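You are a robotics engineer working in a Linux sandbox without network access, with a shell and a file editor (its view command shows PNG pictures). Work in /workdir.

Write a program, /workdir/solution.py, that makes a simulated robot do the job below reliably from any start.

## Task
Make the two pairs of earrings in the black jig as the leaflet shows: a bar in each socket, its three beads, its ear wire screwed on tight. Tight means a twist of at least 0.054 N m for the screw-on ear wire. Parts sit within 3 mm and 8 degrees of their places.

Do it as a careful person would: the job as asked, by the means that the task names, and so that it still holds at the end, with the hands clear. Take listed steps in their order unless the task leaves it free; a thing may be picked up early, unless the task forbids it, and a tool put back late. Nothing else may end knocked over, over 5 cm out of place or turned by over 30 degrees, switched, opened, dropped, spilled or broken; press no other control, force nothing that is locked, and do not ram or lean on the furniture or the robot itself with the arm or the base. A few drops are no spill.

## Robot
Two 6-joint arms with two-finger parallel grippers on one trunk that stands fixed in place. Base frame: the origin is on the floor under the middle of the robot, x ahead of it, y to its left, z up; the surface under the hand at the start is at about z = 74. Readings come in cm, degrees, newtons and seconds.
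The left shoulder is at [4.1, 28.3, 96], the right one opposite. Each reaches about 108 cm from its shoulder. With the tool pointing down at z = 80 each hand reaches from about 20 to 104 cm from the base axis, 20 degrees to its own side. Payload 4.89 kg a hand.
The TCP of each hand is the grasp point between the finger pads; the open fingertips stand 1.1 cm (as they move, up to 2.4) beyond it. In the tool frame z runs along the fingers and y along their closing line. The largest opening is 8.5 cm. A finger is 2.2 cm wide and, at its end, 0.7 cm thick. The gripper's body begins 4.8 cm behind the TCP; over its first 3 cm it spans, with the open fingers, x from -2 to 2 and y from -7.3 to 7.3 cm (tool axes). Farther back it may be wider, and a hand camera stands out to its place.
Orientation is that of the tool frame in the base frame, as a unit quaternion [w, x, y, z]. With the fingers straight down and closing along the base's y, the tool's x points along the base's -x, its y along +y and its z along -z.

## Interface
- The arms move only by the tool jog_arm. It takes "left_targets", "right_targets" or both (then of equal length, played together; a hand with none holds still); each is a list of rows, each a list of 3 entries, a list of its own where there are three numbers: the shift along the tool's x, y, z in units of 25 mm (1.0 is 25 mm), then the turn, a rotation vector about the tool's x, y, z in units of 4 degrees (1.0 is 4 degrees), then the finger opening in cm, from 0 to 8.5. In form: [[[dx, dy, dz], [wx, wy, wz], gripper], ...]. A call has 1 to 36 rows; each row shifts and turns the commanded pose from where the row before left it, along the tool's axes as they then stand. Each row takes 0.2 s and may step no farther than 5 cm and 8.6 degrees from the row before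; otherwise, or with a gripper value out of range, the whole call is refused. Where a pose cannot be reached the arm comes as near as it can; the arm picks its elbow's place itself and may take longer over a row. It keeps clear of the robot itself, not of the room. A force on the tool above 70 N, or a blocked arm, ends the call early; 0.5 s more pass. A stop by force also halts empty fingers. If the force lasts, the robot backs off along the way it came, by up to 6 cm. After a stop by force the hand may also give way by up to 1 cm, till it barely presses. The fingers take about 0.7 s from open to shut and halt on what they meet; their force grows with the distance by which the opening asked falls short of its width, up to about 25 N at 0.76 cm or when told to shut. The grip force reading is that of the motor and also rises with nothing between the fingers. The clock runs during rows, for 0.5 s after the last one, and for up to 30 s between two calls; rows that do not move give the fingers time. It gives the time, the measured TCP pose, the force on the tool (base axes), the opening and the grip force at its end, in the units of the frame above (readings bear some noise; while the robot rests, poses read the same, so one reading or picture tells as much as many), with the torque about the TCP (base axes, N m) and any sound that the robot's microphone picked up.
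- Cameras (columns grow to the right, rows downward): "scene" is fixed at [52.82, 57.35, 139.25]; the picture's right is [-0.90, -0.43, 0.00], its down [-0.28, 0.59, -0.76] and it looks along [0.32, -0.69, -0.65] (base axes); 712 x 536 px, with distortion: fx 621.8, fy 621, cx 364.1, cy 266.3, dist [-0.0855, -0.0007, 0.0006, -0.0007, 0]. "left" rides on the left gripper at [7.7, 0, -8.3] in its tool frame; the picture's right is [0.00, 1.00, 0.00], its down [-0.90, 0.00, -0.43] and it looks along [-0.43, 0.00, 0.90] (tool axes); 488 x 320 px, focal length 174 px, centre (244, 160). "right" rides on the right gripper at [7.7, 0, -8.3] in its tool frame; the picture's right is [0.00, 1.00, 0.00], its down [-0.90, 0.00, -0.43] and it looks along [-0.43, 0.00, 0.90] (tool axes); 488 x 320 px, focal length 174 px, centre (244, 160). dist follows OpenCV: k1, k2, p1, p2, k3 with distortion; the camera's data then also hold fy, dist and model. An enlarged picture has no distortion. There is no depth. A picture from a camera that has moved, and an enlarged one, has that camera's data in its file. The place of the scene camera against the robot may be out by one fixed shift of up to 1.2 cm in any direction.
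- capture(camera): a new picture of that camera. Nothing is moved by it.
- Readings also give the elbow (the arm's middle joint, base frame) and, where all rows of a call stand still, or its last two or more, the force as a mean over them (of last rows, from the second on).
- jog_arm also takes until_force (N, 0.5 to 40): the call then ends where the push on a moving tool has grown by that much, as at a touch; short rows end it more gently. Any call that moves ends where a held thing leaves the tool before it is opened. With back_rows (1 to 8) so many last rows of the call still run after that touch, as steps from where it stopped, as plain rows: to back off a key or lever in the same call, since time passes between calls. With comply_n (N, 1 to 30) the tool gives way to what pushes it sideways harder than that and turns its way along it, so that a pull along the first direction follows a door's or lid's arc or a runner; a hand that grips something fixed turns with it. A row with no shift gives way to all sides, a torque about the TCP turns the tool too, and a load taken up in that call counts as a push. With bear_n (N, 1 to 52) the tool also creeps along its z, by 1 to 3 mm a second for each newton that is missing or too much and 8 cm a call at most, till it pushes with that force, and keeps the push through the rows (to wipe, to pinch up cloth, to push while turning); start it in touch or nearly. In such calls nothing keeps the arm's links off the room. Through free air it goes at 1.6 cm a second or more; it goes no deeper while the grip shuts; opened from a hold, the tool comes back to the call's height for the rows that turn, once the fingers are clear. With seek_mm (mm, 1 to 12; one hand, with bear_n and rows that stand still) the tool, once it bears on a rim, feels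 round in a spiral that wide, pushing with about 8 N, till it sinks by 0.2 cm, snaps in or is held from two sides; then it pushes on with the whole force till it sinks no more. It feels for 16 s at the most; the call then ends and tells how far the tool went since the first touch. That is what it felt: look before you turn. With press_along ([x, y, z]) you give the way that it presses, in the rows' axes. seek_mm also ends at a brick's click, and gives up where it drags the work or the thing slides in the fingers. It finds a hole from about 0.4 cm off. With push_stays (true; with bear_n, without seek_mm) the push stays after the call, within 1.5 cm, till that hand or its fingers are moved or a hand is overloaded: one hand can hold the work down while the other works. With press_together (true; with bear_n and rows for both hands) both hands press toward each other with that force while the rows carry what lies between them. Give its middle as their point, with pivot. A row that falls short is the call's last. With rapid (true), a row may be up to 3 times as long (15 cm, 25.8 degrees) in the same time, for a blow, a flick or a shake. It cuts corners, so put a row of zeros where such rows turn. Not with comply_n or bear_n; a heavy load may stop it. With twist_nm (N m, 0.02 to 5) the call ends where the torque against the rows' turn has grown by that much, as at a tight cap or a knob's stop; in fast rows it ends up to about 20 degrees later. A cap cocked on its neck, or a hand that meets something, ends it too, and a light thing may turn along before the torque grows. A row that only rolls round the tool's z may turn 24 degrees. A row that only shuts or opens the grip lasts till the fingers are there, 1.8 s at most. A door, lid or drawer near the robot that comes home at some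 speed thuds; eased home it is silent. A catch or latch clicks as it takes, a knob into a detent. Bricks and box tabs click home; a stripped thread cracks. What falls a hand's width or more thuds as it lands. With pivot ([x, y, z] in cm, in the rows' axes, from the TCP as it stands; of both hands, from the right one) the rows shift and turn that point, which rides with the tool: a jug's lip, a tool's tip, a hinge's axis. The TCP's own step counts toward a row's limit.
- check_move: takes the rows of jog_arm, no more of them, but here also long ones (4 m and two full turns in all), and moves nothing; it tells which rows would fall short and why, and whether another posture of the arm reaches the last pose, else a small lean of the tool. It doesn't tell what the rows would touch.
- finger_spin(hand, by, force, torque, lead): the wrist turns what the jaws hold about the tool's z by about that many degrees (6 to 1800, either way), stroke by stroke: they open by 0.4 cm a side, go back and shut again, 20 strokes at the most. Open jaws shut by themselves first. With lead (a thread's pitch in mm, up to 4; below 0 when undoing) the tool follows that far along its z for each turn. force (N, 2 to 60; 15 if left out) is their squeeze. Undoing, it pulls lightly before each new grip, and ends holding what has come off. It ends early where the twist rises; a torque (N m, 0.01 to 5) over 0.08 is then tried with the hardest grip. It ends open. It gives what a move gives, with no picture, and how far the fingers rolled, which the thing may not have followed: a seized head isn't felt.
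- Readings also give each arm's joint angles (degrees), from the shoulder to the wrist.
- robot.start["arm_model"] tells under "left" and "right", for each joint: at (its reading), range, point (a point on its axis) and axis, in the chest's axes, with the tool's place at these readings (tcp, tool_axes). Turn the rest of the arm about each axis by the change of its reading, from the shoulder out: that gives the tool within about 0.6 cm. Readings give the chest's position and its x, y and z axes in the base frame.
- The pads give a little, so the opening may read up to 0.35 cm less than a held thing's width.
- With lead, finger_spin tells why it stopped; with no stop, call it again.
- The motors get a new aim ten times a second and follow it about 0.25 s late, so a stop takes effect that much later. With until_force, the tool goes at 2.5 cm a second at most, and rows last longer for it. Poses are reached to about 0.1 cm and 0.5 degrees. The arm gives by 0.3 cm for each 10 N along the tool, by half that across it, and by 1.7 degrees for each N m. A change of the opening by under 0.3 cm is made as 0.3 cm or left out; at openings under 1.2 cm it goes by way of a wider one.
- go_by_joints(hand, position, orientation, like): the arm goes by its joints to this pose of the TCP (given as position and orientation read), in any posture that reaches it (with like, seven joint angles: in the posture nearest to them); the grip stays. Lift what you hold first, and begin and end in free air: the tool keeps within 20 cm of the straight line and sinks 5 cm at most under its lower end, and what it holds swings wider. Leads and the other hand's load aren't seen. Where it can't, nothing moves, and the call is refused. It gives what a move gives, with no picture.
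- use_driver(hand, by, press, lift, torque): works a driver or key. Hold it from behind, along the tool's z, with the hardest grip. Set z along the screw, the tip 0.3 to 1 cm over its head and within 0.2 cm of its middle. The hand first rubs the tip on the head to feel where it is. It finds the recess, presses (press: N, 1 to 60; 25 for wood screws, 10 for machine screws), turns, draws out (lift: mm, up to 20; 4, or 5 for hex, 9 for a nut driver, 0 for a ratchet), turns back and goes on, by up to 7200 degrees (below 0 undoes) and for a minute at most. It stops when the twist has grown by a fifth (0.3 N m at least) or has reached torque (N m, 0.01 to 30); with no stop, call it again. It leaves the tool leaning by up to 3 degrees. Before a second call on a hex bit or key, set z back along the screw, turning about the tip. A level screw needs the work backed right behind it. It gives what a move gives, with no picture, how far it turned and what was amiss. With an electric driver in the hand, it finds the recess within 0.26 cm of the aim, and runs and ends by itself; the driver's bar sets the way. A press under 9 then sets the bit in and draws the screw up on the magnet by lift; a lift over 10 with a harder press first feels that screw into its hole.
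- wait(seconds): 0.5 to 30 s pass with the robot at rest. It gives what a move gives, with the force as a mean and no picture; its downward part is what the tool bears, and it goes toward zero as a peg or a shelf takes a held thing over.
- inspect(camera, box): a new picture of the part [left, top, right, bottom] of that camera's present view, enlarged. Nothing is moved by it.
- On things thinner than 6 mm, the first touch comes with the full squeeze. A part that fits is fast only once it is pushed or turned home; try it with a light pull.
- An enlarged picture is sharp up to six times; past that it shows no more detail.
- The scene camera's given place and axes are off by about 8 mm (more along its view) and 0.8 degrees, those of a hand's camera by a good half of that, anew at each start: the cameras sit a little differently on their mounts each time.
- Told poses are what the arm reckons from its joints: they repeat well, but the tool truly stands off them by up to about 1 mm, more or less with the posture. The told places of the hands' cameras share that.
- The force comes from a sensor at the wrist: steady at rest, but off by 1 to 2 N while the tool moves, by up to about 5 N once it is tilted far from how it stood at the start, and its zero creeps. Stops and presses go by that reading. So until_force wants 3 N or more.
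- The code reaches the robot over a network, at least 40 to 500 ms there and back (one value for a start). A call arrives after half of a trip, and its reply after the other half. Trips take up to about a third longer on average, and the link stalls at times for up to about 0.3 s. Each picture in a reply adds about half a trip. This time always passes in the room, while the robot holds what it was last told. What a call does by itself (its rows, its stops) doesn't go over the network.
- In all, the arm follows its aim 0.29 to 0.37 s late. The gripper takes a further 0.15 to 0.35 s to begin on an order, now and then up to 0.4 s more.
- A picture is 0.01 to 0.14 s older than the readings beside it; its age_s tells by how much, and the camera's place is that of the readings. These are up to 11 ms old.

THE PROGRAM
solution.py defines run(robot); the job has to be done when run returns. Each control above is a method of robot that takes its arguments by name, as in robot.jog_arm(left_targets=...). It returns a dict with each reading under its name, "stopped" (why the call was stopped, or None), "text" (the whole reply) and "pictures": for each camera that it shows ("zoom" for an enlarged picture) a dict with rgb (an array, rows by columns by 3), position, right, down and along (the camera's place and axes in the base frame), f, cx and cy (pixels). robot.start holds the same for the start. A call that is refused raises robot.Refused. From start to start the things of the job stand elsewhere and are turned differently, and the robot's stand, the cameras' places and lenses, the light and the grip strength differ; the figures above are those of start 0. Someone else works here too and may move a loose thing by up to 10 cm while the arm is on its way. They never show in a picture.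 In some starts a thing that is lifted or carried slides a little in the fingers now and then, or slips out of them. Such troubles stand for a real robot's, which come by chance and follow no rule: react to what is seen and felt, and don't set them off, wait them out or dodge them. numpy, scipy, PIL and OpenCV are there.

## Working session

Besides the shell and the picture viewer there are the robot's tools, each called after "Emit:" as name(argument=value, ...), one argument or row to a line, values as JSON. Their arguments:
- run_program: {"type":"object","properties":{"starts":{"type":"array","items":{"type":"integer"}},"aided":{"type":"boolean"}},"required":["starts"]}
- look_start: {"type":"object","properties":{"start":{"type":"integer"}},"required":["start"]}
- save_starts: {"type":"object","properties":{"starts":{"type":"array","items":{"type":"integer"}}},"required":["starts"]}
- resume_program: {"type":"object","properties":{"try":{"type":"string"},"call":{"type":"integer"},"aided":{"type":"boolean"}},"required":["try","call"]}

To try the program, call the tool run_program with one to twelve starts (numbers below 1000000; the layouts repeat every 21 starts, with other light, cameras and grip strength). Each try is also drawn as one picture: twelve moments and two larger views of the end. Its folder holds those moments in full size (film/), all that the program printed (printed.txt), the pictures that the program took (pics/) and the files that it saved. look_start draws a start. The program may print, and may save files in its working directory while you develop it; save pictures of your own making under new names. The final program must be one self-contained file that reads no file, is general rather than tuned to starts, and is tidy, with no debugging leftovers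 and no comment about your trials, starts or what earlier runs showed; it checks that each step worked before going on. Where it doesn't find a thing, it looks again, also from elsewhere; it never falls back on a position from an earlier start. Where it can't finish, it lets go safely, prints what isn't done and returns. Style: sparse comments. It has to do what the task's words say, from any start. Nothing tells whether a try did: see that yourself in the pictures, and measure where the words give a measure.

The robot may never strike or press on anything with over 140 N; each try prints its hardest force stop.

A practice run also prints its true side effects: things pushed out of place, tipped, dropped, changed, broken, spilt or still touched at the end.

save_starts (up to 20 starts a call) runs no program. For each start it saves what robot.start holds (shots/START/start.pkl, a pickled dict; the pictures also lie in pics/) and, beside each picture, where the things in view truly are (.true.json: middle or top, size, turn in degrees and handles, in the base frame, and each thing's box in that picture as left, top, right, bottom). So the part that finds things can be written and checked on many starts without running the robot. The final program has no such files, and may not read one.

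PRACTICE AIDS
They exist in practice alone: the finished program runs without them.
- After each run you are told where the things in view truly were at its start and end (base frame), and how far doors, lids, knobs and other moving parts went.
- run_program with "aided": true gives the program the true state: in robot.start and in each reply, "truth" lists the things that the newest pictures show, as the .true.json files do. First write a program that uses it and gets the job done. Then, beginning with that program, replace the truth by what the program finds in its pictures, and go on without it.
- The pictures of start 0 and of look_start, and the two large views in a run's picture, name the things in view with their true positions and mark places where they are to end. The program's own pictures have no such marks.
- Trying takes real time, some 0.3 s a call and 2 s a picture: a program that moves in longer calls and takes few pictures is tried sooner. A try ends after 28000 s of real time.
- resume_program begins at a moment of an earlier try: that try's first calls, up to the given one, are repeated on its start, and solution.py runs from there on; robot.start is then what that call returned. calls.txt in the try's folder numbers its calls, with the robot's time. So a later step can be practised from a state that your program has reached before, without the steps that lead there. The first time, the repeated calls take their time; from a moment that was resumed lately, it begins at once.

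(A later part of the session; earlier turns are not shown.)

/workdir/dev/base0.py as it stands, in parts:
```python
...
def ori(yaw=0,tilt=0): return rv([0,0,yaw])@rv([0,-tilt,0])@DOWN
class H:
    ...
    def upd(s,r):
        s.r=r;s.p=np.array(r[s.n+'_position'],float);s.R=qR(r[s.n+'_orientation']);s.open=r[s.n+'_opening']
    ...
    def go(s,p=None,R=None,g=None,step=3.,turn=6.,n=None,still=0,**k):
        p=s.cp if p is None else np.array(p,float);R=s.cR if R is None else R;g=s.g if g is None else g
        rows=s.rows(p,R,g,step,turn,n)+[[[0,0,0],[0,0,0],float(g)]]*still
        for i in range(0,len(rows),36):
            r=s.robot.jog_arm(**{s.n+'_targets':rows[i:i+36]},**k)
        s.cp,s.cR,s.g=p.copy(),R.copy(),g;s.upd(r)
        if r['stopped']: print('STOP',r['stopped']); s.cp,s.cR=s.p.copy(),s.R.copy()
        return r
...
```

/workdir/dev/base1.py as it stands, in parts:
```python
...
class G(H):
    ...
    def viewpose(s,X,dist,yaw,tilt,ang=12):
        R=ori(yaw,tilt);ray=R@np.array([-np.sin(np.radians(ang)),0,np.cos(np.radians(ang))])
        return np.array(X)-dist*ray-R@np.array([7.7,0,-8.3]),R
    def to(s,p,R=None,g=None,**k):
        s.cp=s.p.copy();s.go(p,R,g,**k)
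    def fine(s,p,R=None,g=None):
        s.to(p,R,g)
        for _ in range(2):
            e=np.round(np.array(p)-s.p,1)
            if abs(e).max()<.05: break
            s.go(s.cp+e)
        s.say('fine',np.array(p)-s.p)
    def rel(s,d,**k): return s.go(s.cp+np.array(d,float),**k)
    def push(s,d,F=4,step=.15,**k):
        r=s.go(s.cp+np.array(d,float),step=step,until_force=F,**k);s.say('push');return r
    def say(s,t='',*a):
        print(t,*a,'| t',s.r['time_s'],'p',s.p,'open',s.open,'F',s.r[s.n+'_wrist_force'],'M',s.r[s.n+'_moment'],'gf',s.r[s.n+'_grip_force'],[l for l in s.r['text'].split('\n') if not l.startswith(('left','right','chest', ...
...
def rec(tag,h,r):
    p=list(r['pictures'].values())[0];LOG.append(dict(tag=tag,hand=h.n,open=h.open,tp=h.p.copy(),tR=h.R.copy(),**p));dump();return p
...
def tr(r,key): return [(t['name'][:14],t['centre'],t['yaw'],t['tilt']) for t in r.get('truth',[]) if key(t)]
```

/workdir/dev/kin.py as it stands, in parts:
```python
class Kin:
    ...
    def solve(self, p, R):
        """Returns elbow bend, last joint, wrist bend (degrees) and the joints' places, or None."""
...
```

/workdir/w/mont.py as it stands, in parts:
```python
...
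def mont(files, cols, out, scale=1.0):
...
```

Emit:
resume_program(
  try="runs/011_start4",
  call=242,
  aided=true,
)

```text
start 4: the program ran to its end; ended at 407 s after 98 calls; force stops 0; side effects: ew jig is still touched; picture: runs/015_start4/film.png
truly, at the start (base frame, cm): earring bar middle [89.7, 18.3, 77.6], turned -90.0 degrees; chunky pink bicone middle [65.3, -8.7, 74.8], turned -74.0 degrees; silver rondelle middle [81.0, 23.7, 75.2], turned 5.0 degrees; chunky pink bicone middle [72.2, 33.1, 74.8], turned -78.0 degrees; earring bar middle [89.7, 22.9, 77.6], turned -90.0 degrees; chunky pink bicone middle [69.2, 16.6, 75.6], turned 45.0 degrees; silver rondelle middle [70.6, 10.6, 75.2], turned -38.0 degrees; chunky pink bicone middle [71.1, 2.5, 75.6], turned 180.0 degrees; earring bar middle [89.7, -8.7, 77.6], turned -90.0 degrees; chunky purple bicone middle [74.0, -10.0, 75.6], turned 77.0 degrees; silver rondelle middle [76.9, -6.1, 75.2], turned 76.0 degrees; chunky teal bicone middle [65.4, -17.8, 74.8], turned -166.0 degrees; earring bar middle [89.7, -13.3, 77.6], turned -90.0 degrees; chunky purple bicone middle [82.3, -18.8, 75.6], turned -117.0 degrees; silver rondelle middle [70.4, -6.2, 75.2], turned 102.0 degrees; chunky teal bicone middle [85.5, -20.2, 75.6], turned -78.0 degrees
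truly, at the end (base frame, cm): earring bar middle [89.7, 18.3, 77.6], turned -90.0 degrees; chunky pink bicone middle [65.3, -8.7, 74.8], turned -74.0 degrees; chunky pink bicone middle [72.2, 33.1, 74.8], turned -78.0 degrees; chunky pink bicone middle [69.2, 16.6, 75.6], turned 46.0 degrees; silver rondelle middle [70.6, 10.6, 75.2], turned -38.0 degrees; chunky pink bicone middle [71.1, 2.5, 75.6], turned 180.0 degrees; earring bar middle [83.5, 1.1, 77.1], turned 84.0 degrees; chunky purple bicone middle [83.4, 0.2, 77.1], turned -10.0 degrees; silver rondelle middle [76.9, -6.1, 75.2], turned 77.0 degrees; chunky teal bicone middle [65.4, -17.8, 74.8], turned -166.0 degrees; earring bar middle [89.7, -13.3, 77.6], turned -90.0 degrees; chunky purple bicone middle [83.9, 2.5, 77.1], turned 171.0 degrees; silver rondelle middle [83.6, 1.4, 77.1], turned 180.0 degrees; chunky teal bicone middle [91.3, -16.1, 75.5], turned -52.0 degrees; screw-on ear wire middle [84.3, 4.8, 77.3], turned 171.0 degrees; screw-on ear wire middle [65.4, 0.1, 74.9], turned -2.0 degrees
0.04 86 0.01 30.8 83.93 82.97 ['stopped in row 15 '] ([(-98.0, 3), (179.0, 3)], -83.0)
0.05 8 0.0 29.2 83.59 83.02 ['stopped in row 4 ('] ([(-93.0, 3), (173.0, 2)], -94.0)
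0.05 11 0.02 30.6 83.92 83.93 ['stopped in row 3 ('] ([(-92.0, 6), (162.0, 5)], -106.0)
0.06 13 0.03 30.5 83.95 83.91 ['stopped in row 4 ('] ([(-90.0, 8), (145.0, 7)], -125.0)
0.06 6 0.04 29.9 83.89 83.9 ['stopped in row 3 ('] ([(-90.0, 10), (135.0, 9)], -135.0)
0.07 3 0.04 30.6 83.91 83.89 ['stopped in row 3 ('] ([(-89.0, 11), (130.0, 10)], -141.0)
0.07 6 0.04 30.3 83.85 83.83 ['stopped in row 3 ('] ([(-90.0, 14), (119.0, 12)], -151.0)
0.08 48 0.02 -0.8 82.47 78.4 ['stopped in row 10 '] []
0.08 34 0.01 -0.1 80.96 78.39 ['stopped in row 8 ('] []
0.09 33 0.0 -0.3 80.96 78.39 ['stopped in row 8 ('] []
0.09 30 0.01 -0.1 80.94 78.39 ['stopped in row 7 ('] []
0.1 32 0.0 0.0 80.93 78.39 ['stopped in row 8 ('] []
0.1 30 0.01 0.0 80.95 78.38 ['stopped in row 8 ('] []
0.12 39 0.01 -0.1 80.92 78.38 ['stopped in row 8 ('] []
0.14 39 0.02 -0.1 80.88 78.38 ['stopped in row 8 ('] []
```

```bash
cd /workdir; cat dev/base0.py dev/kin.py dev/base1.py > solution.py; cat >> solution.py <<'EOF'
def run(robot):
    L,R=G(robot,'left'),G(robot,'right')
    S=np.array([72,2,92.0])
    def T(r):
        a=[(t[2],t[3],t[1][2]) for t in tr(r,lambda t:np.hypot(*(np.array(t['centre'])-S)[:2])<2 and t['centre'][2]>85 and ('wire' in t['name'] or 'bar' in t['name']))]
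        return a
    def roll(a,g,step=20,still=0,**k):
        n=max(1,int(np.ceil(abs(a)/step)));r=robot.jog_arm(right_targets=[[[0,0,0],[0,0,a/n/4],g]]*n+[[[0,0,0],[0,0,0],g]]*still,**k);R.upd(r);R.cR=R.R;R.cp=R.p.copy();return r
    def grip(g): R.upd(robot.jog_arm(right_targets=[[[0,0,0],[0,0,0],g]]));R.g=g
    R.g=0
    RL=ori(-60,85)
    P=S+[0,0,.1]-1.6*RL[:,2]
    print(L.p,L.k.solve(P,RL))
    L.to(L.p+[-10,10,5]);L.to(P-12*RL[:,2]+[0,0,2],RL,4)
    R.to(R.p+[0,0,16.]);R.fine(S+[0,0,7.98])
    L.fine(P-4*RL[:,2]);L.fine(P);rec('a',L,robot.capture(camera='left'));rec('s',L,robot.inspect(camera='scene',box=[200,100,560,370]));L.go(g=0);L.say('grip')
    J=lambda:R.r['right_joint angles'][-1]
    def M(n=6):
        a=[robot.wait(seconds=.5) for _ in range(n)];return np.round([np.mean([r[h+'_moment'][2] for r in a]) for h in('right','left')],3)
    for s in range(4):
        grip(2.7);roll(-180,2.7,24);z=M(10);grip(0);print('zero',z,M()-z)
        for k in range(6):
            r=roll(30,0,6);x=[l for l in r['text'].split('\n') if not l.startswith(('left','right','chest','time'))]
            print(s,round(J()),M()-z,x or '',T(robot.capture(camera='left')),T(robot.capture(camera='scene')) if k==5 else '')
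EOF
```

```text
(no output)
```

Emit:
resume_program(
  try="runs/011_start4",
  call=242,
  aided=true,
)

```text
start 4: the program ran to its end; ended at 570 s after 285 calls; force stops 0; side effects: ew hook1 is still touched; ew pin3 is still touched; ew purple1 is still touched; picture: runs/016_start4/film.png
truly, at the start (base frame, cm): earring bar middle [89.7, 18.3, 77.6], turned -90.0 degrees; chunky pink bicone middle [65.3, -8.7, 74.8], turned -74.0 degrees; silver rondelle middle [81.0, 23.7, 75.2], turned 5.0 degrees; chunky pink bicone middle [72.2, 33.1, 74.8], turned -78.0 degrees; earring bar middle [89.7, 22.9, 77.6], turned -90.0 degrees; chunky pink bicone middle [69.2, 16.6, 75.6], turned 45.0 degrees; silver rondelle middle [70.6, 10.6, 75.2], turned -38.0 degrees; chunky pink bicone middle [71.1, 2.5, 75.6], turned 180.0 degrees; earring bar middle [89.7, -8.7, 77.6], turned -90.0 degrees; chunky purple bicone middle [74.0, -10.0, 75.6], turned 77.0 degrees; silver rondelle middle [76.9, -6.1, 75.2], turned 76.0 degrees; chunky teal bicone middle [65.4, -17.8, 74.8], turned -166.0 degrees; earring bar middle [89.7, -13.3, 77.6], turned -90.0 degrees; chunky purple bicone middle [82.3, -18.8, 75.6], turned -117.0 degrees; silver rondelle middle [70.4, -6.2, 75.2], turned 102.0 degrees; chunky teal bicone middle [85.5, -20.2, 75.6], turned -78.0 degrees
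truly, at the end (base frame, cm): earring bar middle [89.7, 18.3, 77.6], turned -90.0 degrees; chunky pink bicone middle [65.3, -8.7, 74.8], turned -74.0 degrees; silver rondelle middle [81.0, 23.7, 75.2], turned 5.0 degrees; chunky pink bicone middle [72.2, 33.1, 74.8], turned -78.0 degrees; earring bar middle [89.7, 22.9, 77.6], turned -90.0 degrees; chunky pink bicone middle [69.2, 16.6, 75.6], turned 46.0 degrees; chunky pink bicone middle [71.1, 2.5, 75.6], turned 180.0 degrees; chunky purple bicone middle [72.1, 0.9, 94.0], turned -88.0 degrees; silver rondelle middle [76.9, -6.1, 75.2], turned 77.0 degrees; earring bar middle [89.7, -13.3, 77.6], turned -90.0 degrees; chunky purple bicone middle [72.1, 1.7, 96.3], turned 66.0 degrees; chunky teal bicone middle [91.3, -16.1, 75.5], turned -52.0 degrees; screw-on ear wire middle [71.9, 2.7, 98.4], turned -58.0 degrees; screw-on ear wire middle [84.7, 29.3, 75.3], turned 18.0 degrees; screw-on ear wire middle [65.4, 0.1, 74.9], turned -2.0 degrees; screw-on ear wire middle [81.2, -8.3, 75.3], turned -122.0 degrees
1.18 15.59 88.56] {'bend': np.float64(97.13342862678864), 'roll': np.float64(7.196319661052116), 'lean': np.float64(-55.06941624883977), 'elbow': array([ 41.274,  39.152, 119.543]), 'knuckle': array([57.629, 24.384, 84.462]), 'fore': array([58.708, 37.744, 84.462]), 'wrist': array([59.147, 24.262, 94.349])}
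fine [-0.01 -0.03  0.02] | t 280.8 p [72.01  2.03 99.96] open 1.19 F [0.1, -0.1, -0.4] M [0.03, 0.01, 0.01] gf 41.7 []
fine [ 0.021  0.031 -0.072] | t 284.0 p [69.19  6.8  92.66] open 4.05 F [-0.1, -0.2, -0.7] M [-0.17, -0.02, 0.06] gf 0.0 []
fine [-0.017 -0.01  -0.001] | t 285.1 p [71.22  3.39 92.24] open 4.05 F [-0.6, 0.1, -0.2] M [-0.11, 0.01, 0.1] gf 0.0 []
grip | t 287.0 p [71.2   3.39 92.24] open 1.19 F [-1.2, -0.4, -0.3] M [-0.13, -0.01, 0.1] gf 41.6 []
zero [0.003 0.055] [ 0.012 -0.012]
0 -11 [ 0.017 -0.013]  [(-90.0, 0, 94.8)] 
0 19 [ 0.02  -0.048]  [(-90.0, 0, 94.8)] 
0 49 [ 0.019 -0.045]  [(-90.0, 0, 94.8)] 
0 79 [ 0.027 -0.082]  [(-90.0, 0, 94.8)] 
0 109 [ 0.035 -0.087]  [(-90.0, 0, 94.8)] 
0 139 [ 0.029 -0.09 ]  [(-90.0, 0, 94.8)] [(-90.0, 0, 94.8), (91.0, 0, 98.6)]
zero [0.019 0.044] [ 0.004 -0.014]
1 -11 [ 0.004 -0.036]  [(-90.0, 0, 94.8), (61.0, 0, 98.6)] 
1 19 [ 0.004 -0.041]  [(-90.0, 0, 94.8), (31.0, 0, 98.6)] 
1 49 [ 0.018 -0.052]  [(-90.0, 0, 94.8), (1.0, 0, 98.6)] 
1 79 [ 0.031 -0.052]  [(-90.0, 0, 94.8), (-29.0, 0, 98.6)] 
1 109 [ 0.016 -0.037]  [(-90.0, 0, 94.8), (-59.0, 0, 98.6)] 
1 139 [ 0.018 -0.019]  [(-90.0, 0, 94.8), (-89.0, 0, 98.6)] [(-90.0, 0, 94.8), (-89.0, 0, 98.6)]
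zero [0.011 0.053] [0.007 0.019]
2 -11 [0.029 0.009]  [(-90.0, 0, 94.8), (-118.0, 0, 98.6)] 
2 19 [ 0.037 -0.025]  [(-90.0, 0, 94.8), (-148.0, 0, 98.6)] 
2 49 [ 0.036 -0.046]  [(-90.0, 0, 94.8), (-179.0, 0, 98.6)] 
2 79 [ 0.036 -0.031]  [(-90.0, 0, 94.8), (151.0, 0, 98.6)] 
2 109 [ 0.046 -0.04 ]  [(-91.0, 0, 94.8), (121.0, 0, 98.6)] 
2 139 [ 0.287 -0.233]  [(-105.0, 1, 94.8), (96.0, 1, 98.6)] [(-105.0, 1, 94.8), (96.0, 1, 98.6)]
zero [0.008 0.095] [ 0.177 -0.245]
3 -11 [-0.068 -0.035]  [(-144.0, 3, 94.8), (63.0, 3, 98.6)] 
3 19 [ 0.264 -0.353]  [(-163.0, 5, 94.8), (39.0, 5, 98.6)] 
3 50 [-0.066  0.098]  [(156.0, 6, 94.8), (3.0, 6, 98.6)] 
3 79 [ 0.205 -0.25 ]  [(146.0, 7, 94.8), (-11.0, 7, 98.6)] 
3 108 [ 0.362 -0.478]  [(122.0, 9, 94.8), (-37.0, 9, 98.6)] 
3 129 [0.019 0.045] ['stopped in row 4 (left hand): the held thing left the tool; the commanded pose is now the measured one'] [(96.0, 19, 94.9), (-58.0, 19, 98.4)] [(96.0, 19, 94.9), (-58.0, 19, 98.4)]
```

```bash
cd /workdir; for r in 008 009 010 011; do echo == $r; sed -n '/^def run/,$p' runs/${r}_start4/solution.py; done; cat runs/008_start4/calls.txt | cut -c1-100 | head -40
```

```text
== 008
def run(robot):
    L,R=G(robot,'left'),G(robot,'right')
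    S=np.array([84.25,-1.86,76.1])
    p,O=L.viewpose(S+[0,0,3],27,-55,50,22);print(p,L.ok(p,O));L.go([60,25,100]);L.go(p,O,g=8.5)
    def shot(tag):
        rec(tag,R,zoom(R,R.p+R.R@[0,0,2.6],100));r=zoom(L,S+[0,0,3.3],70);rec(tag,L,r)
        print('   ',tag,tr(r,lambda t:np.hypot(*(np.array(t['centre'])-S)[:2])<2))
    R.go([75,-12,95],ori(0),g=2.5)
    R.fine([89.74,-8.75,85]);R.fine([89.74,-8.75,79.35]);R.go(g=0,still=1);R.say('grip');shot('gripbar')
    R.rel([0,0,3.5]);R.say('lift')
    R.fine([S[0],S[1],79.35+1.3+.8]);shot('hover')
    R.push([0,0,-1.1]);shot('in')
    R.go(g=2.5);R.say('open');R.rel([0,0,6]);shot('free')
    z=76.1+1.1
    for name,X,h,yaw in [('purple',[74.03,-10.06,74.8],1.6,-13),('ron',[70.42,-6.25,74.8],.8,0),('teal',[85.53,-20.25,74.8],1.6,12)]:
        X=np.array(X);d=.5 if h>1 else .2
        R.to([R.p[0],R.p[1],87]);R.to(X+[0,0,12],ori(yaw),g=2.6);R.fine(X+[0,0,4.5]);shot('pre')
        R.fine(X+[0,0,2.3+d]);R.go(g=0,still=1);R.say('grip');shot('grip')
        R.to([R.p[0],R.p[1],87]);R.to([S[0],S[1],87],ori(0))
        R.fine([S[0],S[1],81.7+.3+2.3+d]);shot('hover')
        R.push([0,0,-1.3]);R.push([0,0,z+2.3+d-.2-R.p[2]],step=.4);shot('down')
        R.go(g=2.6);R.to([R.p[0],R.p[1],86]);shot('free');z+=h
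== 009
def run(robot):
    L,R=G(robot,'left'),G(robot,'right')
    S=np.array([84.25,-1.84,76.0])
    def shot(tag,own=True):
        if own: rec(tag,R,zoom(R,R.p+R.R@[0,0,1.8],100))
        r=zoom(L,S+[0,0,6],60);rec(tag,L,r)
        print('   ',tag,tr(r,lambda t:'wire' in t['name'] or np.hypot(*(np.array(t['centre'])-S)[:2])<2))
    X=np.array([82.33,-18.85,74.8]);d=.65
    R.to([R.p[0],R.p[1],87]);R.to(X+[0,0,12],ori(-4.5),g=2.6);R.fine(X+[0,0,4.5])
    R.fine(X+[0,0,2.3+d]);R.go(g=0,still=1);R.say('grip')
    R.to([R.p[0],R.p[1],87]);R.to([S[0],S[1],87],ori(0))
    R.fine([S[0],S[1],81.6+.3+2.3+d]);R.push([0,0,-2.3]);R.go(g=2.6);R.to([R.p[0],R.p[1],88]);shot('free',0)
    L.go(L.cp+[-8,16,8])
    ax=np.array([-.665,.747,0]);C=np.array([73.007,6.658,75.4])-1.07*ax
    L.go([55,35,105],ori(0))
    O=ori(131.7,-45);Ct=np.array([-.75,0,2.03]);P=C-O@Ct
    R.to([76,2,90],ori(65,-10));R.to(P+[0,0,6],O,g=2.4);R.fine(P+[0,0,1]);rec('pre',R,zoom(R,C,100))
    R.push([0,0,-1.6]);R.rel([0,0,.15]);R.say('low');print('planned',P);Ct=O.T@(C-R.p);print('Ct',Ct)
    R.go(g=0,still=1);R.say('grip');rec('grip',R,zoom(R,C,100))
    R.rel([0,0,8]);R.to([76,2,90],ori(65,0));R.to([80,-2,90],ori(0,45))
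    p,O=L.viewpose(S+[0,0,6],24,-80,60,22);print(p,L.ok(p,O));L.go([70,25,100],ori(-40,30));L.go(p,O,g=8.5)
    O=ori(0,45);B=Ct+np.array([.707,0,.707])*.45
    R.fine(S+[0,0,5.6+.3]-O@B,O);shot('hover')
    R.push([0,0,-.9],F=3,step=.1);shot('on')
== 010
def run(robot):
    L,R=G(robot,'left'),G(robot,'right')
    S=np.array([84.25,-1.84,76.0])
    def shot(tag,own=True):
        if own: rec(tag,R,zoom(R,S+[0,0,6],100))
        r=zoom(L,S+[0,0,6.3],60);rec(tag,L,r)
        print('   ',tag,tr(r,lambda t:np.hypot(*(np.array(t['centre'])-S)[:2])<2 and 'wire' in t['name']))
    R.go(g=3,still=2);R.say('open');shot('open')
    R.rel(-R.R[:,2]*4);shot('back')
    p,O=L.viewpose(S+[0,0,6],29,-80,60,22);L.go(p,O)
    R.rel([0,0,7]);R.to([S[0],S[1],90],ori(0));shot('above',0)
    R.fine([S[0],S[1],81.45+2.36]);shot('around')
    R.go(g=0,still=1);R.say('grip');shot('grip')
    for k in range(4):
        r=robot.finger_spin(hand='right',by=360,force=15,torque=.06,lead=.4);R.upd(r);R.say('spin');print(r['right_joint angles']);shot('spin')
== 011
def run(robot):
    L,R=G(robot,'left'),G(robot,'right')
    S=np.array([84.25,-1.84,76.0])
    def shot(tag):
        r=zoom(L,S+[0,0,3.5],60);rec(tag,L,r);T(r)
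    def T(r=None):
        r=r or robot.capture(camera='left')
        print('   ',tr(r,lambda t:np.hypot(*(np.array(t['centre'])-S)[:2])<2 and ('wire' in t['name'] or 'bar' in t['name'])))
    def roll(a,g,step=20,**k):
        n=int(np.ceil(abs(a)/step));r=robot.jog_arm(right_targets=[[[0,0,0],[0,0,a/n/4],g]]*n,**k);R.upd(r);R.cR=R.R;R.cp=R.p.copy();return r
    def grip(g): R.upd(robot.jog_arm(right_targets=[[[0,0,0],[0,0,0],g]]))
    R.to([S[0],S[1],90],ori(112));R.fine([S[0],S[1],81.55+2.36]);shot('a')
    for k in range(12):
        grip(0);m0=R.r['right_moment'][2]
        r=roll(180,0,twist_nm=.05);print(k,'t',r['time_s'],R.p,R.open,m0,r['right_moment'],r['right_wrist_force'],r['right_joint angles'][-1],r['stopped']);T()
        if r['stopped']: break
        grip(2.7);roll(-180,2.7,24)
    shot('end')
    for k in range(14):
        roll(4,0);R.upd(robot.wait(seconds=.5));print(R.r['right_joint angles'][-1],R.r['right_moment'],R.r['right_wrist_force'],[l for l in R.r['text'].split('\n') if not l.startswith(('left','right','chest','time'))],end=' ');T()
    shot('over')
1 1.3 s jog_arm
2 4.7 s jog_arm
3 6.8 s jog_arm
4 8.9 s jog_arm
5 9.8 s jog_arm
6 10.8 s jog_arm
7 11.9 s jog_arm
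8 13.6 s jog_arm
9 13.7 s inspect
10 13.7 s inspect
11 14.9 s jog_arm
12 16.2 s jog_arm
13 16.3 s inspect
14 16.4 s inspect
15 18.8 s jog_arm
16 18.9 s inspect
17 18.9 s inspect
18 20.5 s jog_arm
19 21.6 s jog_arm
20 21.7 s inspect
21 21.8 s inspect
22 22.7 s jog_arm
23 24.4 s jog_arm
24 25.8 s jog_arm
25 26.7 s jog_arm
26 26.7 s inspect
27 26.9 s inspect
28 27.9 s jog_arm
29 28.9 s jog_arm
30 29.8 s jog_arm
31 31.3 s jog_arm
32 31.4 s inspect
33 31.5 s inspect
34 33.0 s jog_arm
35 34.8 s jog_arm
36 35.7 s jog_arm
37 35.7 s inspect
38 35.8 s inspect
39 38.4 s jog_arm
40 41.1 s jog_arm
```

```bash
cd /workdir; cat runs/010_start4/printed.txt | cut -c1-220; head -12 runs/011_start4/printed.txt | cut -c1-200
```

```text
open | t 144.1 p [82.24 -1.86 82.59] open 3.03 F [-1.5, -0.3, 0.8] M [0.05, 0.0, 0.06] gf 0.1 []
    open [('screw-on ear w', [84.4, -2.1, 82.9], 112.0, 0)]
    back [('screw-on ear w', [84.4, -2.1, 82.9], 112.0, 0)]
    above [('screw-on ear w', [84.4, -2.1, 82.9], 112.0, 0)]
fine [-0.01  0.02 -0.04] | t 151.8 p [84.26 -1.86 83.85] open 3.03 F [-0.2, 0.2, 0.2] M [-0.02, -0.03, 0.01] gf 0.1 []
    around [('screw-on ear w', [84.4, -2.1, 82.9], 112.0, 0)]
grip | t 153.7 p [84.2  -1.69 83.81] open 1.6 F [-1.1, 3.6, 0.2] M [0.28, 0.06, -0.01] gf 42.2 []
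    grip [('screw-on ear w', [84.4, -1.7, 83.0], 118.0, 5)]
spin | t 184.4 p [84.15 -1.76 83.79] open 1.84 F [0.0, 0.0, -0.3] M [0.01, -0.01, 0.01] gf 0.1 ['fingers rolled: 360.0', 'strokes: 4']
[18.4, 64.0, 0.0, 35.7, 99.8, 89.8, 18.8]
    spin [('screw-on ear w', [84.5, -1.9, 82.9], 167.0, 0)]
spin | t 214.4 p [84.15 -1.84 83.77] open 1.87 F [0.0, -0.2, -0.3] M [0.04, 0.0, 0.02] gf 0.0 ['fingers rolled: 360.0', 'strokes: 4']
[18.3, 63.6, 0.0, 36.6, 100.7, 89.6, 18.4]
    spin [('screw-on ear w', [84.5, -1.8, 82.8], -177.0, 0)]
spin | t 244.1 p [84.19 -1.8  83.76] open 1.87 F [-0.1, -0.1, -0.2] M [0.03, -0.01, 0.01] gf 0.0 ['fingers rolled: 360.0', 'strokes: 4']
[18.4, 63.6, 0.0, 36.7, 100.8, 89.8, 18.3]
    spin [('screw-on ear w', [84.5, -1.7, 82.8], -163.0, 0)]
spin | t 273.8 p [84.15 -1.86 83.68] open 1.84 F [-0.2, -0.1, 0.0] M [0.02, -0.04, 0.01] gf 0.0 ['fingers rolled: 360.0', 'strokes: 4']
[18.3, 63.1, 0.0, 37.9, 102.0, 89.6, 18.1]
    spin [('screw-on ear w', [84.5, -1.6, 82.7], -148.0, 0)]
fine [ 0.03 -0.01 -0.04] | t 157.2 p [84.22 -1.83 83.95] open 3.03 F [0.1, -0.2, -0.1] M [0.02, 0.01, 0.02] gf 0.0 []
    [('earring bar', [84.2, -1.8, 78.8], -90.0, 0), ('screw-on ear w', [84.4, -2.1, 82.9], 112.0, 0)]
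0 t 161.4 [84.22 -1.78 83.94] 1.19 0.02 [0.06, -0.05, 0.02] [0.5, 0.7, -0.2] 86.4 None
    [('earring bar', [84.2, -1.8, 78.8], -99.0, 0), ('screw-on ear w', [84.1, -1.5, 82.9], -68.0, 1)]
1 t 168.9 [84.21 -1.8  83.91] 1.19 0.02 [0.11, -0.04, 0.01] [0.0, 0.0, -0.2] 86.1 None
    [('earring bar', [84.2, -1.8, 78.8], -99.0, 0), ('screw-on ear w', [84.3, -2.1, 82.9], 115.0, 0)]
2 t 177.3 [84.21 -1.8  83.94] 1.19 0.01 [0.09, -0.02, 0.02] [0.1, 0.4, -0.3] 86.2 None
    [('earring bar', [84.2, -1.8, 78.8], -99.0, 0), ('screw-on ear w', [84.1, -1.6, 82.9], -61.0, 0)]
3 t 185.9 [84.18 -1.78 83.94] 1.16 0.01 [0.08, 0.04, 0.01] [0.3, -0.2, -0.2] 86.3 None
    [('earring bar', [84.2, -1.8, 78.8], -99.0, 0), ('screw-on ear w', [84.4, -2.1, 82.8], 124.0, 0)]
4 t 193.7 [84.2  -1.81 83.96] 1.16 0.02 [0.06, -0.06, 0.02] [0.1, 0.3, -0.3] 86.3 None
    [('earring bar', [84.2, -1.8, 78.8], -99.0, 0), ('screw-on ear w', [84.0, -1.6, 82.8], -52.0, 0)]
```

```bash
cd /workdir; cat dev/base0.py dev/kin.py dev/base1.py > solution.py; cat >> solution.py <<'EOF'
def run(robot):
    L,R=G(robot,'left'),G(robot,'right')
    S=np.array([84.25,-1.84,76.0])
    def T(r,S=S):
        return [(t[2],t[3],t[1][2]) for t in tr(r,lambda t:np.hypot(*(np.array(t['centre'])-S)[:2])<2 and ('wire' in t['name'] or 'bar' in t['name']))]
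    def roll(a,g,step=20,still=0,**k):
        n=max(1,int(np.ceil(abs(a)/step)));r=robot.jog_arm(right_targets=[[[0,0,0],[0,0,a/n/4],g]]*n+[[[0,0,0],[0,0,0],g]]*still,**k);R.upd(r);R.cR=R.R;R.cp=R.p.copy();return r
    def grip(g): R.upd(robot.jog_arm(right_targets=[[[0,0,0],[0,0,0],g]]));R.g=g
    R.say=L.say=lambda *a:0
    L.go(L.cp+[-8,16,8])
    ax=np.array([-.665,.747,0]);C=np.array([73.007,6.658,75.4])-1.07*ax
    L.go([55,35,105],ori(0))
    O=ori(131.7,-45);Ct=np.array([-.75,0,2.03]);P=C-O@Ct
    R.to([R.p[0],R.p[1],90]);R.to([76,2,90],ori(65,-10));R.to(P+[0,0,6],O,g=2.4);R.fine(P+[0,0,1])
    R.push([0,0,-1.6]);R.rel([0,0,.15]);Ct=O.T@(C-R.p)
    R.go(g=0,still=1)
    R.rel([0,0,8]);R.to([76,2,90],ori(65,0));R.to([80,-2,90],ori(0,45))
    p,O=L.viewpose(S+[0,0,6],29,-80,60,22);L.go([70,25,100],ori(-40,30));L.go(p,O,g=8.5)
    O=ori(0,45);B=Ct+np.array([.707,0,.707])*.45
    R.fine(S+[0,0,5.6+.3]-O@B,O);R.push([0,0,-.9],F=3,step=.1)
    R.go(g=3,still=2);R.rel(-R.R[:,2]*4);R.rel([0,0,7]);R.to([S[0],S[1],90],ori(0))
    a=T(robot.capture(camera='left'));print(a)
    y=(a[-1][0]-30)%180+30
    R.to([S[0],S[1],90],ori(y));R.fine([S[0],S[1],81.55+2.36])
    def M(n=6):
        a=[robot.wait(seconds=.5) for _ in range(n)];return np.round(np.mean([r['right_moment'][2] for r in a]),3)
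    for k in range(16):
        grip(0);roll(180,0);print(k,M(),T(robot.capture(camera='left')))
        grip(2.7);roll(-180,2.7,24)
EOF
```

```text
(no output)
```

Emit:
resume_program(
  try="runs/008_start4",
  call=21,
  aided=true,
)

```text
start 4: the program ran to its end; ended at 296 s after 199 calls; force stops 0; side effects: none; picture: runs/017_start4/film.png
truly, at the start (base frame, cm): earring bar middle [89.7, 18.3, 77.6], turned -90.0 degrees; chunky pink bicone middle [65.3, -8.7, 74.8], turned -74.0 degrees; silver rondelle middle [81.0, 23.7, 75.2], turned 5.0 degrees; chunky pink bicone middle [72.2, 33.1, 74.8], turned -78.0 degrees; earring bar middle [89.7, 22.9, 77.6], turned -90.0 degrees; chunky pink bicone middle [69.2, 16.6, 75.6], turned 45.0 degrees; silver rondelle middle [70.6, 10.6, 75.2], turned -38.0 degrees; chunky pink bicone middle [71.1, 2.5, 75.6], turned 180.0 degrees; earring bar middle [89.7, -8.7, 77.6], turned -90.0 degrees; chunky purple bicone middle [74.0, -10.0, 75.6], turned 77.0 degrees; silver rondelle middle [76.9, -6.1, 75.2], turned 76.0 degrees; chunky teal bicone middle [65.4, -17.8, 74.8], turned -166.0 degrees; earring bar middle [89.7, -13.3, 77.6], turned -90.0 degrees; chunky purple bicone middle [82.3, -18.8, 75.6], turned -117.0 degrees; silver rondelle middle [70.4, -6.2, 75.2], turned 102.0 degrees; chunky teal bicone middle [85.5, -20.2, 75.6], turned -78.0 degrees
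truly, at the end (base frame, cm): earring bar middle [89.7, 18.3, 77.6], turned -90.0 degrees; chunky pink bicone middle [65.3, -8.7, 74.8], turned -74.0 degrees; silver rondelle middle [81.0, 23.7, 75.2], turned 5.0 degrees; chunky pink bicone middle [72.2, 33.1, 74.8], turned -78.0 degrees; chunky pink bicone middle [69.2, 16.6, 75.6], turned 45.0 degrees; silver rondelle middle [70.6, 10.6, 75.2], turned -38.0 degrees; chunky pink bicone middle [71.1, 2.5, 75.6], turned 180.0 degrees; earring bar middle [84.2, -1.8, 78.8], turned -86.0 degrees; chunky purple bicone middle [74.0, -10.0, 75.6], turned 77.0 degrees; silver rondelle middle [76.9, -6.1, 75.2], turned 76.0 degrees; chunky teal bicone middle [65.4, -17.8, 74.8], turned -166.0 degrees; earring bar middle [89.7, -13.3, 77.6], turned -90.0 degrees; chunky purple bicone middle [82.3, -18.8, 75.6], turned -117.0 degrees; silver rondelle middle [70.4, -6.2, 75.2], turned 102.0 degrees; screw-on ear wire middle [84.3, -2.1, 82.6], turned 116.0 degrees; screw-on ear wire middle [65.4, 0.1, 74.9], turned -2.0 degrees
STOP stopped in row 11 (right hand): the force on the tool changed by as much as was asked; the commanded pose now lies on the row's line, as far along as the tool got
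STOP stopped in row 10 (right hand): the force on the tool changed by as much as was asked; the commanded pose now lies on the row's line, as far along as the tool got
[(-90.0, 0, 78.8)]
0 0.023 [(-98.0, 0, 78.8)]
1 0.017 [(-99.0, 0, 78.8)]
2 0.018 [(-99.0, 1, 78.8)]
3 0.022 [(-98.0, 0, 78.8)]
4 0.022 [(-98.0, 0, 78.8)]
5 0.025 [(-98.0, 0, 78.8)]
6 0.03 [(-98.0, 0, 78.8)]
7 0.007 [(-99.0, 0, 78.8)]
8 0.015 [(-98.0, 0, 78.8)]
9 0.027 [(-98.0, 0, 78.8)]
10 0.02 [(-98.0, 0, 78.8)]
11 0.028 [(-103.0, 0, 78.8)]
12 -0.003 [(97.0, 1, 78.8)]
13 0.017 [(-85.0, 0, 78.8)]
14 0.012 [(95.0, 0, 78.8)]
15 -0.008 [(-85.0, 1, 78.8)]
```

View /workdir/runs/017_start4/film.png

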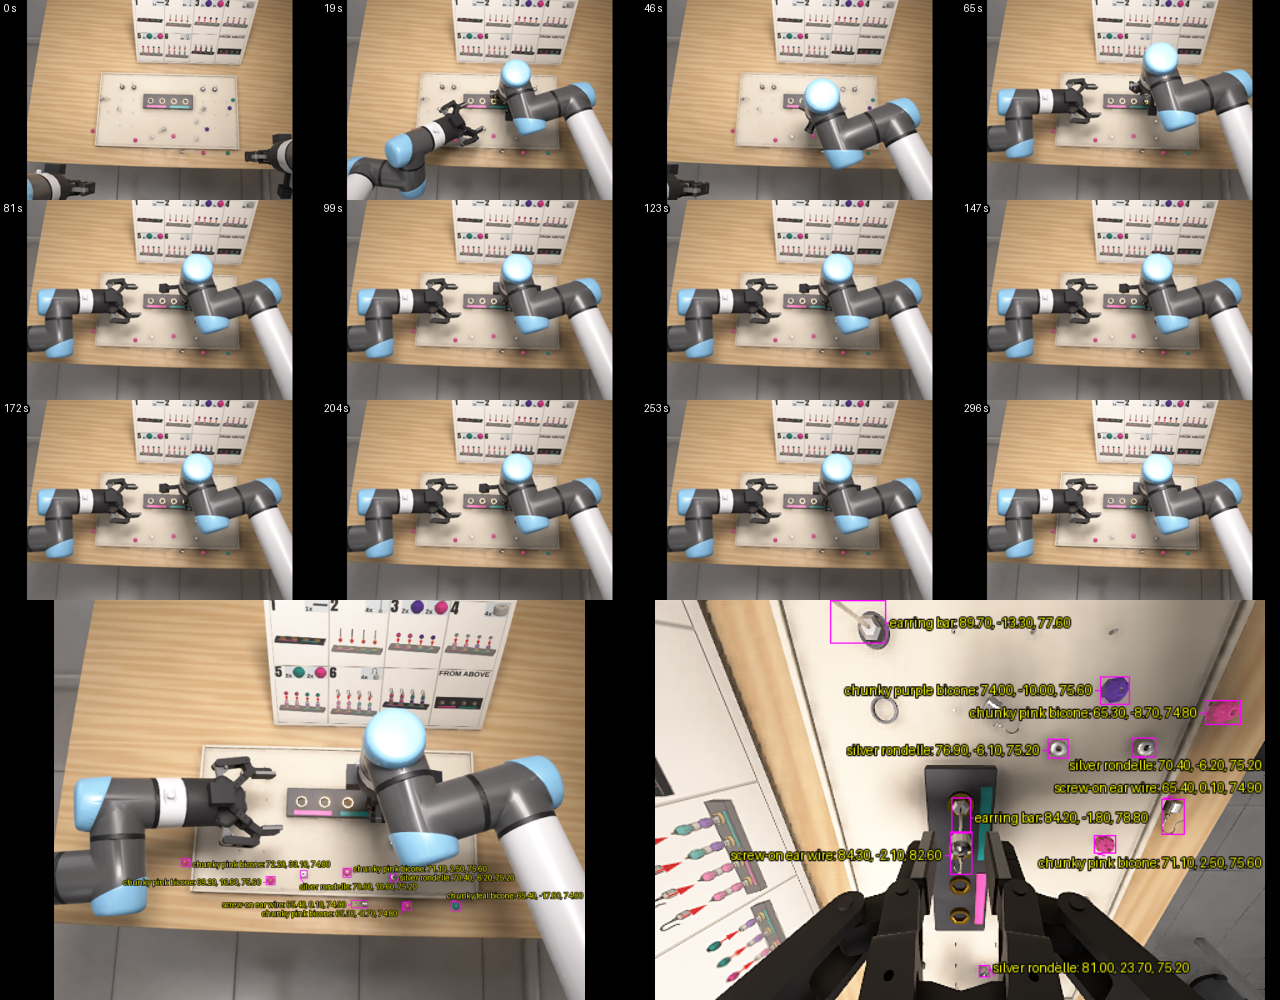

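```bash
cd /workdir; ls runs/003_start4/pics runs/004_start4/pics w | head -100; cat w/show.py
```

```text
runs/003_start4/pics:
000_left.json
000_left.png
000_right.json
000_right.png
000_scene.json
000_scene.png
001_zoom.json
001_zoom.png
002_zoom.json
002_zoom.png
003_zoom.json
003_zoom.png
004_zoom.json
004_zoom.png
005_zoom.json
005_zoom.png
006_zoom.json
006_zoom.png
007_zoom.json
007_zoom.png
008_zoom.json
008_zoom.png
009_zoom.json
009_zoom.png
010_zoom.json
010_zoom.png

runs/004_start4/pics:
000_left.json
000_left.png
000_right.json
000_right.png
000_scene.json
000_scene.png
004_right.json
004_right.png
021_right.json
021_right.png
022_zoom.json
022_zoom.png
023_zoom.json
023_zoom.png
024_zoom.json
024_zoom.png
028_zoom.json
028_zoom.png
029_zoom.json
029_zoom.png
033_zoom.json
033_zoom.png
034_zoom.json
034_zoom.png
035_right.json
035_right.png

w:
cal.py
cal2.py
cal4.pkl
geo.py
geo2.py
geo3.py
m1.png
m2.png
mont.py
show.py
import sys,pickle,glob,cv2;sys.path.insert(0,'/workdir/w');from mont import mont
D=sorted(glob.glob('/workdir/runs/*'))[-1]
L=pickle.load(open(D+'/log.pkl','rb'))
idx=eval(sys.argv[3]) if len(sys.argv)>3 else range(len(L))
ims=[]
for i in idx:
    im=L[i]['rgb'][...,::-1].copy();cv2.putText(im,f"{i} {L[i]['tag']}",(5,20),0,.7,(0,0,255),2);ims.append(im)
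mont(ims,int(sys.argv[1]),'/workdir/w/m1.png',float(sys.argv[2]))
```

```bash
cd /workdir; python3 -c "
import sys,cv2,glob;sys.path.insert(0,'w');from mont import mont
fs=sorted(glob.glob('runs/003_start4/pics/0*_zoom.png'))
mont([cv2.imread(f) for f in fs[:9]],3,'w/m1.png',.62)"
```

```text
(no output)
```

View /workdir/w/m1.png

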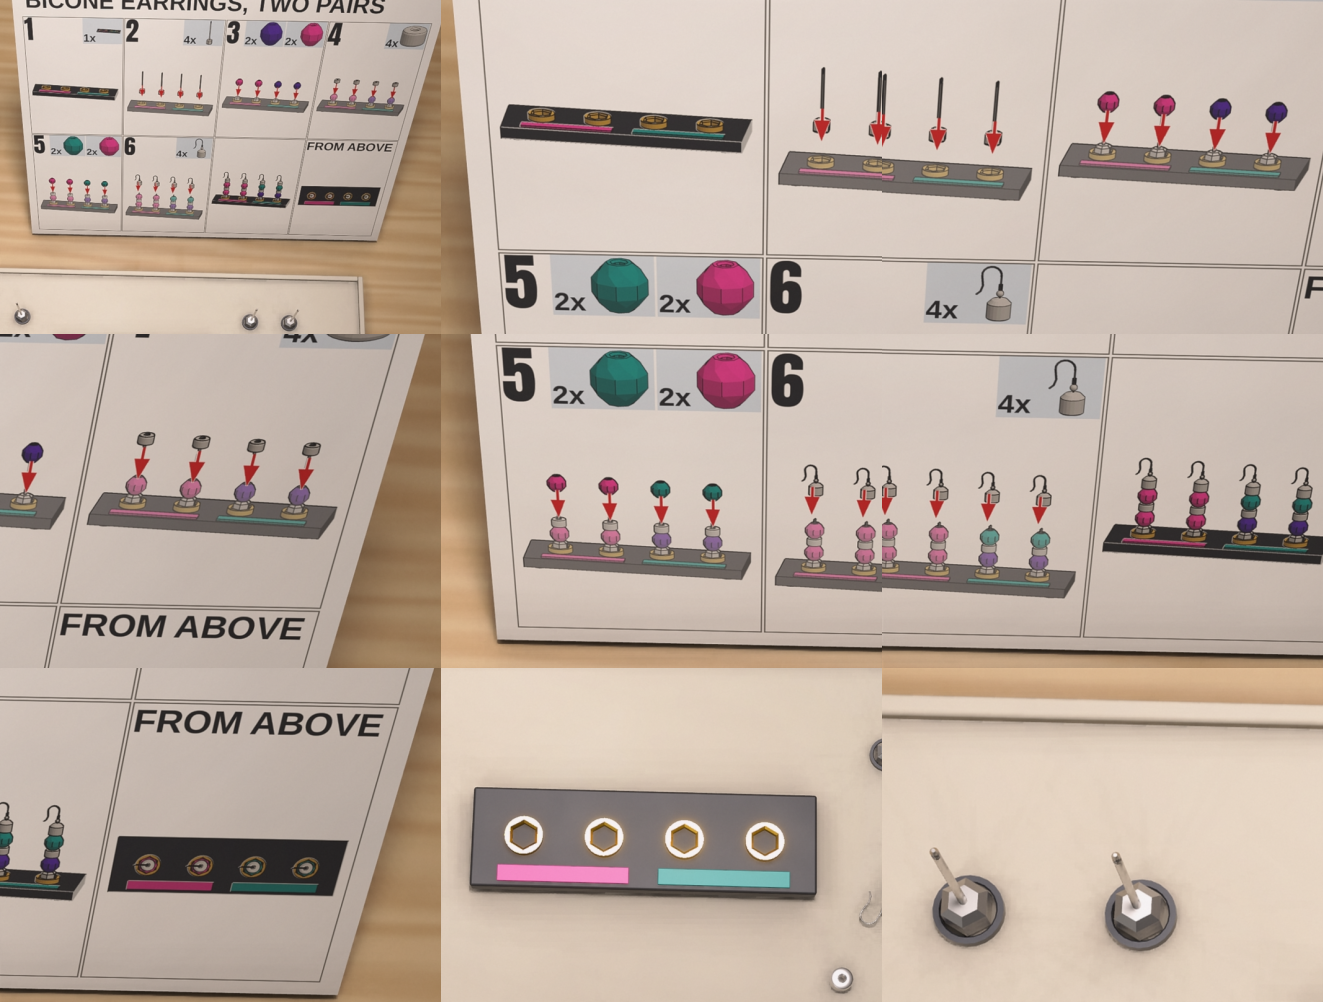

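```bash
cd /workdir; cat dev/base0.py dev/kin.py dev/base1.py > solution.py; cat >> solution.py <<'EOF'
def run(robot):
    L,R=G(robot,'left'),G(robot,'right')
    S=np.array([84.25,-1.84,76.0])
    def T(r):
        a=[t[2] for t in tr(r,lambda t:np.hypot(*(np.array(t['centre'])-S)[:2])<2 and ('wire' in t['name'] or 'bar' in t['name']))]
        return (a,(a[1]-a[0])%360-360) if len(a)==2 else a
    def roll(a,g,step=20,still=0,**k):
        n=max(1,int(np.ceil(abs(a)/step)));r=robot.jog_arm(right_targets=[[[0,0,0],[0,0,a/n/4],g]]*n+[[[0,0,0],[0,0,0],g]]*still,**k);R.upd(r);R.cR=R.R;R.cp=R.p.copy();return r
    def grip(g): R.upd(robot.jog_arm(right_targets=[[[0,0,0],[0,0,0],g]]));R.g=g
    J=lambda:R.r['right_joint angles'][-1]
    j0=J()-180
    grip(2.7);roll(-180,2.7,24)
    for thr in [.02,.02,.03]:
        j=J();r=roll(36,2.7,1,twist_nm=thr);print('air',thr,round(J()-j),r['stopped'] and r['stopped'][:18]);roll(j-J(),2.7)
    thr=.02
    for k in range(26):
        grip(2.7)
        if J()>j0+170: roll(-180,2.7,24)
        grip(0);robot.wait(seconds=.5)
        j=J();r=roll(36,0,1,twist_nm=thr)
        print(round(thr,3),round(J()-j),r['right_moment'][2],(r['stopped'] or '')[:18],T(robot.capture(camera='left')))
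        if r['stopped']: thr+=.005
EOF
```

```text
(no output)
```

Emit:
resume_program(
  try="runs/011_start4",
  call=242,
  aided=true,
)

```text
start 4: the program ran to its end; ended at 648 s after 142 calls; force stops 0; side effects: ew hook1 is still touched; picture: runs/018_start4/film.png
truly, at the start (base frame, cm): earring bar middle [89.7, 18.3, 77.6], turned -90.0 degrees; chunky pink bicone middle [65.3, -8.7, 74.8], turned -74.0 degrees; silver rondelle middle [81.0, 23.7, 75.2], turned 5.0 degrees; chunky pink bicone middle [72.2, 33.1, 74.8], turned -78.0 degrees; earring bar middle [89.7, 22.9, 77.6], turned -90.0 degrees; chunky pink bicone middle [69.2, 16.6, 75.6], turned 45.0 degrees; silver rondelle middle [70.6, 10.6, 75.2], turned -38.0 degrees; chunky pink bicone middle [71.1, 2.5, 75.6], turned 180.0 degrees; earring bar middle [89.7, -8.7, 77.6], turned -90.0 degrees; chunky purple bicone middle [74.0, -10.0, 75.6], turned 77.0 degrees; silver rondelle middle [76.9, -6.1, 75.2], turned 76.0 degrees; chunky teal bicone middle [65.4, -17.8, 74.8], turned -166.0 degrees; earring bar middle [89.7, -13.3, 77.6], turned -90.0 degrees; chunky purple bicone middle [82.3, -18.8, 75.6], turned -117.0 degrees; silver rondelle middle [70.4, -6.2, 75.2], turned 102.0 degrees; chunky teal bicone middle [85.5, -20.2, 75.6], turned -78.0 degrees
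truly, at the end (base frame, cm): earring bar middle [89.7, 18.3, 77.6], turned -90.0 degrees; chunky pink bicone middle [65.3, -8.7, 74.8], turned -74.0 degrees; chunky pink bicone middle [72.2, 33.1, 74.8], turned -78.0 degrees; earring bar middle [89.7, 22.9, 77.6], turned -90.0 degrees; chunky pink bicone middle [69.2, 16.6, 75.6], turned 45.0 degrees; silver rondelle middle [70.6, 10.6, 75.2], turned -38.0 degrees; chunky pink bicone middle [71.1, 2.5, 75.6], turned 180.0 degrees; earring bar middle [84.2, -1.8, 78.8], turned 2.0 degrees; chunky purple bicone middle [84.2, -1.7, 77.9], turned 173.0 degrees; silver rondelle middle [76.9, -6.1, 75.2], turned 76.0 degrees; chunky teal bicone middle [65.4, -17.8, 74.8], turned -166.0 degrees; earring bar middle [89.7, -13.3, 77.6], turned -90.0 degrees; chunky purple bicone middle [84.2, -1.8, 80.3], turned -37.0 degrees; silver rondelle middle [84.2, -1.8, 79.1], turned -171.0 degrees; chunky teal bicone middle [91.3, -16.1, 75.5], turned -52.0 degrees; screw-on ear wire middle [84.5, -1.8, 82.6], turned 170.0 degrees
air 0.02 13 stopped in row 15 
air 0.02 36 None
air 0.03 36 None
0.02 2 0.01 stopped in row 4 ( ([-97.0, -90.0], -353.0)
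0.025 36 0.03  ([-99.0, -125.0], -26.0)
0.025 36 0.03  ([-100.0, -161.0], -61.0)
0.025 36 0.03  ([-103.0, 162.0], -95.0)
0.025 28 0.05 stopped in row 30  ([-105.0, 135.0], -120.0)
0.03 23 0.06 stopped in row 24  ([-110.0, 112.0], -138.0)
0.035 36 0.01  ([-121.0, 84.0], -155.0)
0.035 36 0.04  ([-166.0, 39.0], -155.0)
0.035 36 -0.02  ([168.0, 7.0], -161.0)
0.035 14 0.03 stopped in row 17  ([134.0, -27.0], -161.0)
0.04 17 0.03 stopped in row 19  ([134.0, -28.0], -162.0)
0.045 36 0.0  ([104.0, -63.0], -167.0)
0.045 36 0.0  ([58.0, -112.0], -170.0)
0.045 36 -0.03  ([-9.0, 178.0], -173.0)
0.045 33 0.03 stopped in row 35  ([-50.0, 137.0], -173.0)
0.05 23 0.05 stopped in row 24  ([-51.0, 134.0], -175.0)
0.055 36 0.03  ([-58.0, 125.0], -177.0)
0.055 36 -0.01  ([-75.0, 104.0], -181.0)
0.055 12 0.04 stopped in row 14  ([-104.0, 74.0], -182.0)
0.06 36 -0.02  ([-130.0, 46.0], -184.0)
0.06 36 0.02  ([179.0, -6.0], -185.0)
0.06 36 -0.02  ([111.0, -76.0], -187.0)
0.06 36 0.05  ([68.0, -118.0], -186.0)
0.06 36 -0.01  ([54.0, -134.0], -188.0)
0.06 36 0.03  ([4.0, 174.0], -190.0)
0.06 36 0.02  ([2.0, 170.0], -192.0)
```

```bash
cd /workdir; sed -n 240,275p runs/016_start4/calls.txt; cat dev/base0.py dev/kin.py dev/base1.py > solution.py; cat >> solution.py <<'EOF'
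def run(robot):
    L,R=G(robot,'left'),G(robot,'right')
    S=np.array([72,2,92.0])
    def T(r):
        a=[t[2] for t in tr(r,lambda t:np.hypot(*(np.array(t['centre'])-S)[:2])<2 and t['centre'][2]>85 and ('wire' in t['name'] or 'bar' in t['name']))]
        return a
    def roll(a,g,step=20,still=0,**k):
        n=max(1,int(np.ceil(abs(a)/step)));r=robot.jog_arm(right_targets=[[[0,0,0],[0,0,a/n/4],g]]*n+[[[0,0,0],[0,0,0],g]]*still,**k);R.upd(r);R.cR=R.R;R.cp=R.p.copy();return r
    def grip(g): R.upd(robot.jog_arm(right_targets=[[[0,0,0],[0,0,0],g]]));R.g=g
    R.g=0
    RL=ori(-60,85)
    P=S+[0,0,.1]-1.6*RL[:,2]
    L.to(L.p+[-10,10,5]);L.to(P-12*RL[:,2]+[0,0,2],RL,4)
    R.to(R.p+[0,0,16.]);R.fine(S+[0,0,7.98])
    L.fine(P-4*RL[:,2]);L.fine(P);L.go(g=0)
    J=lambda:R.r['right_joint angles'][-1]
    j0=J()-180;tot=0;thr=.02
    grip(2.7);roll(-180,2.7,24)
    while tot<560 and thr<.2:
        grip(2.7)
        if J()>j0+170: roll(-180,2.7,24)
        grip(0);robot.wait(seconds=.5)
        j=J();r=roll(36,0,1.5,twist_nm=thr);tot+=J()-j
        print(round(thr,3),round(J()-j),round(tot),r['right_moment'][2],(r['stopped'] or '')[:18],T(robot.capture(camera='scene')))
        if r['stopped']: thr+=.005 if thr<.1 else .02
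EOF
```

```text
240 271.3 s wait
241 271.4 s capture
242 271.5 s inspect
243 273.2 s jog_arm
244 275.1 s jog_arm
245 277.2 s jog_arm
246 279.0 s jog_arm
247 279.9 s jog_arm
248 280.8 s jog_arm
249 282.2 s jog_arm
250 283.1 s jog_arm
251 284.0 s jog_arm
252 285.1 s jog_arm
253 285.2 s capture
254 285.3 s inspect
255 287.0 s jog_arm
256 288.4 s jog_arm
257 290.7 s jog_arm
258 291.7 s wait
259 292.8 s wait
260 293.8 s wait
261 294.9 s wait
262 295.9 s wait
263 297.0 s wait
264 298.1 s wait
265 299.1 s wait
266 300.1 s wait
267 301.2 s wait
268 302.7 s jog_arm
269 303.8 s wait
270 304.8 s wait
271 305.9 s wait
272 306.9 s wait
273 308.0 s wait
274 309.0 s wait
275 310.9 s jog_arm
```

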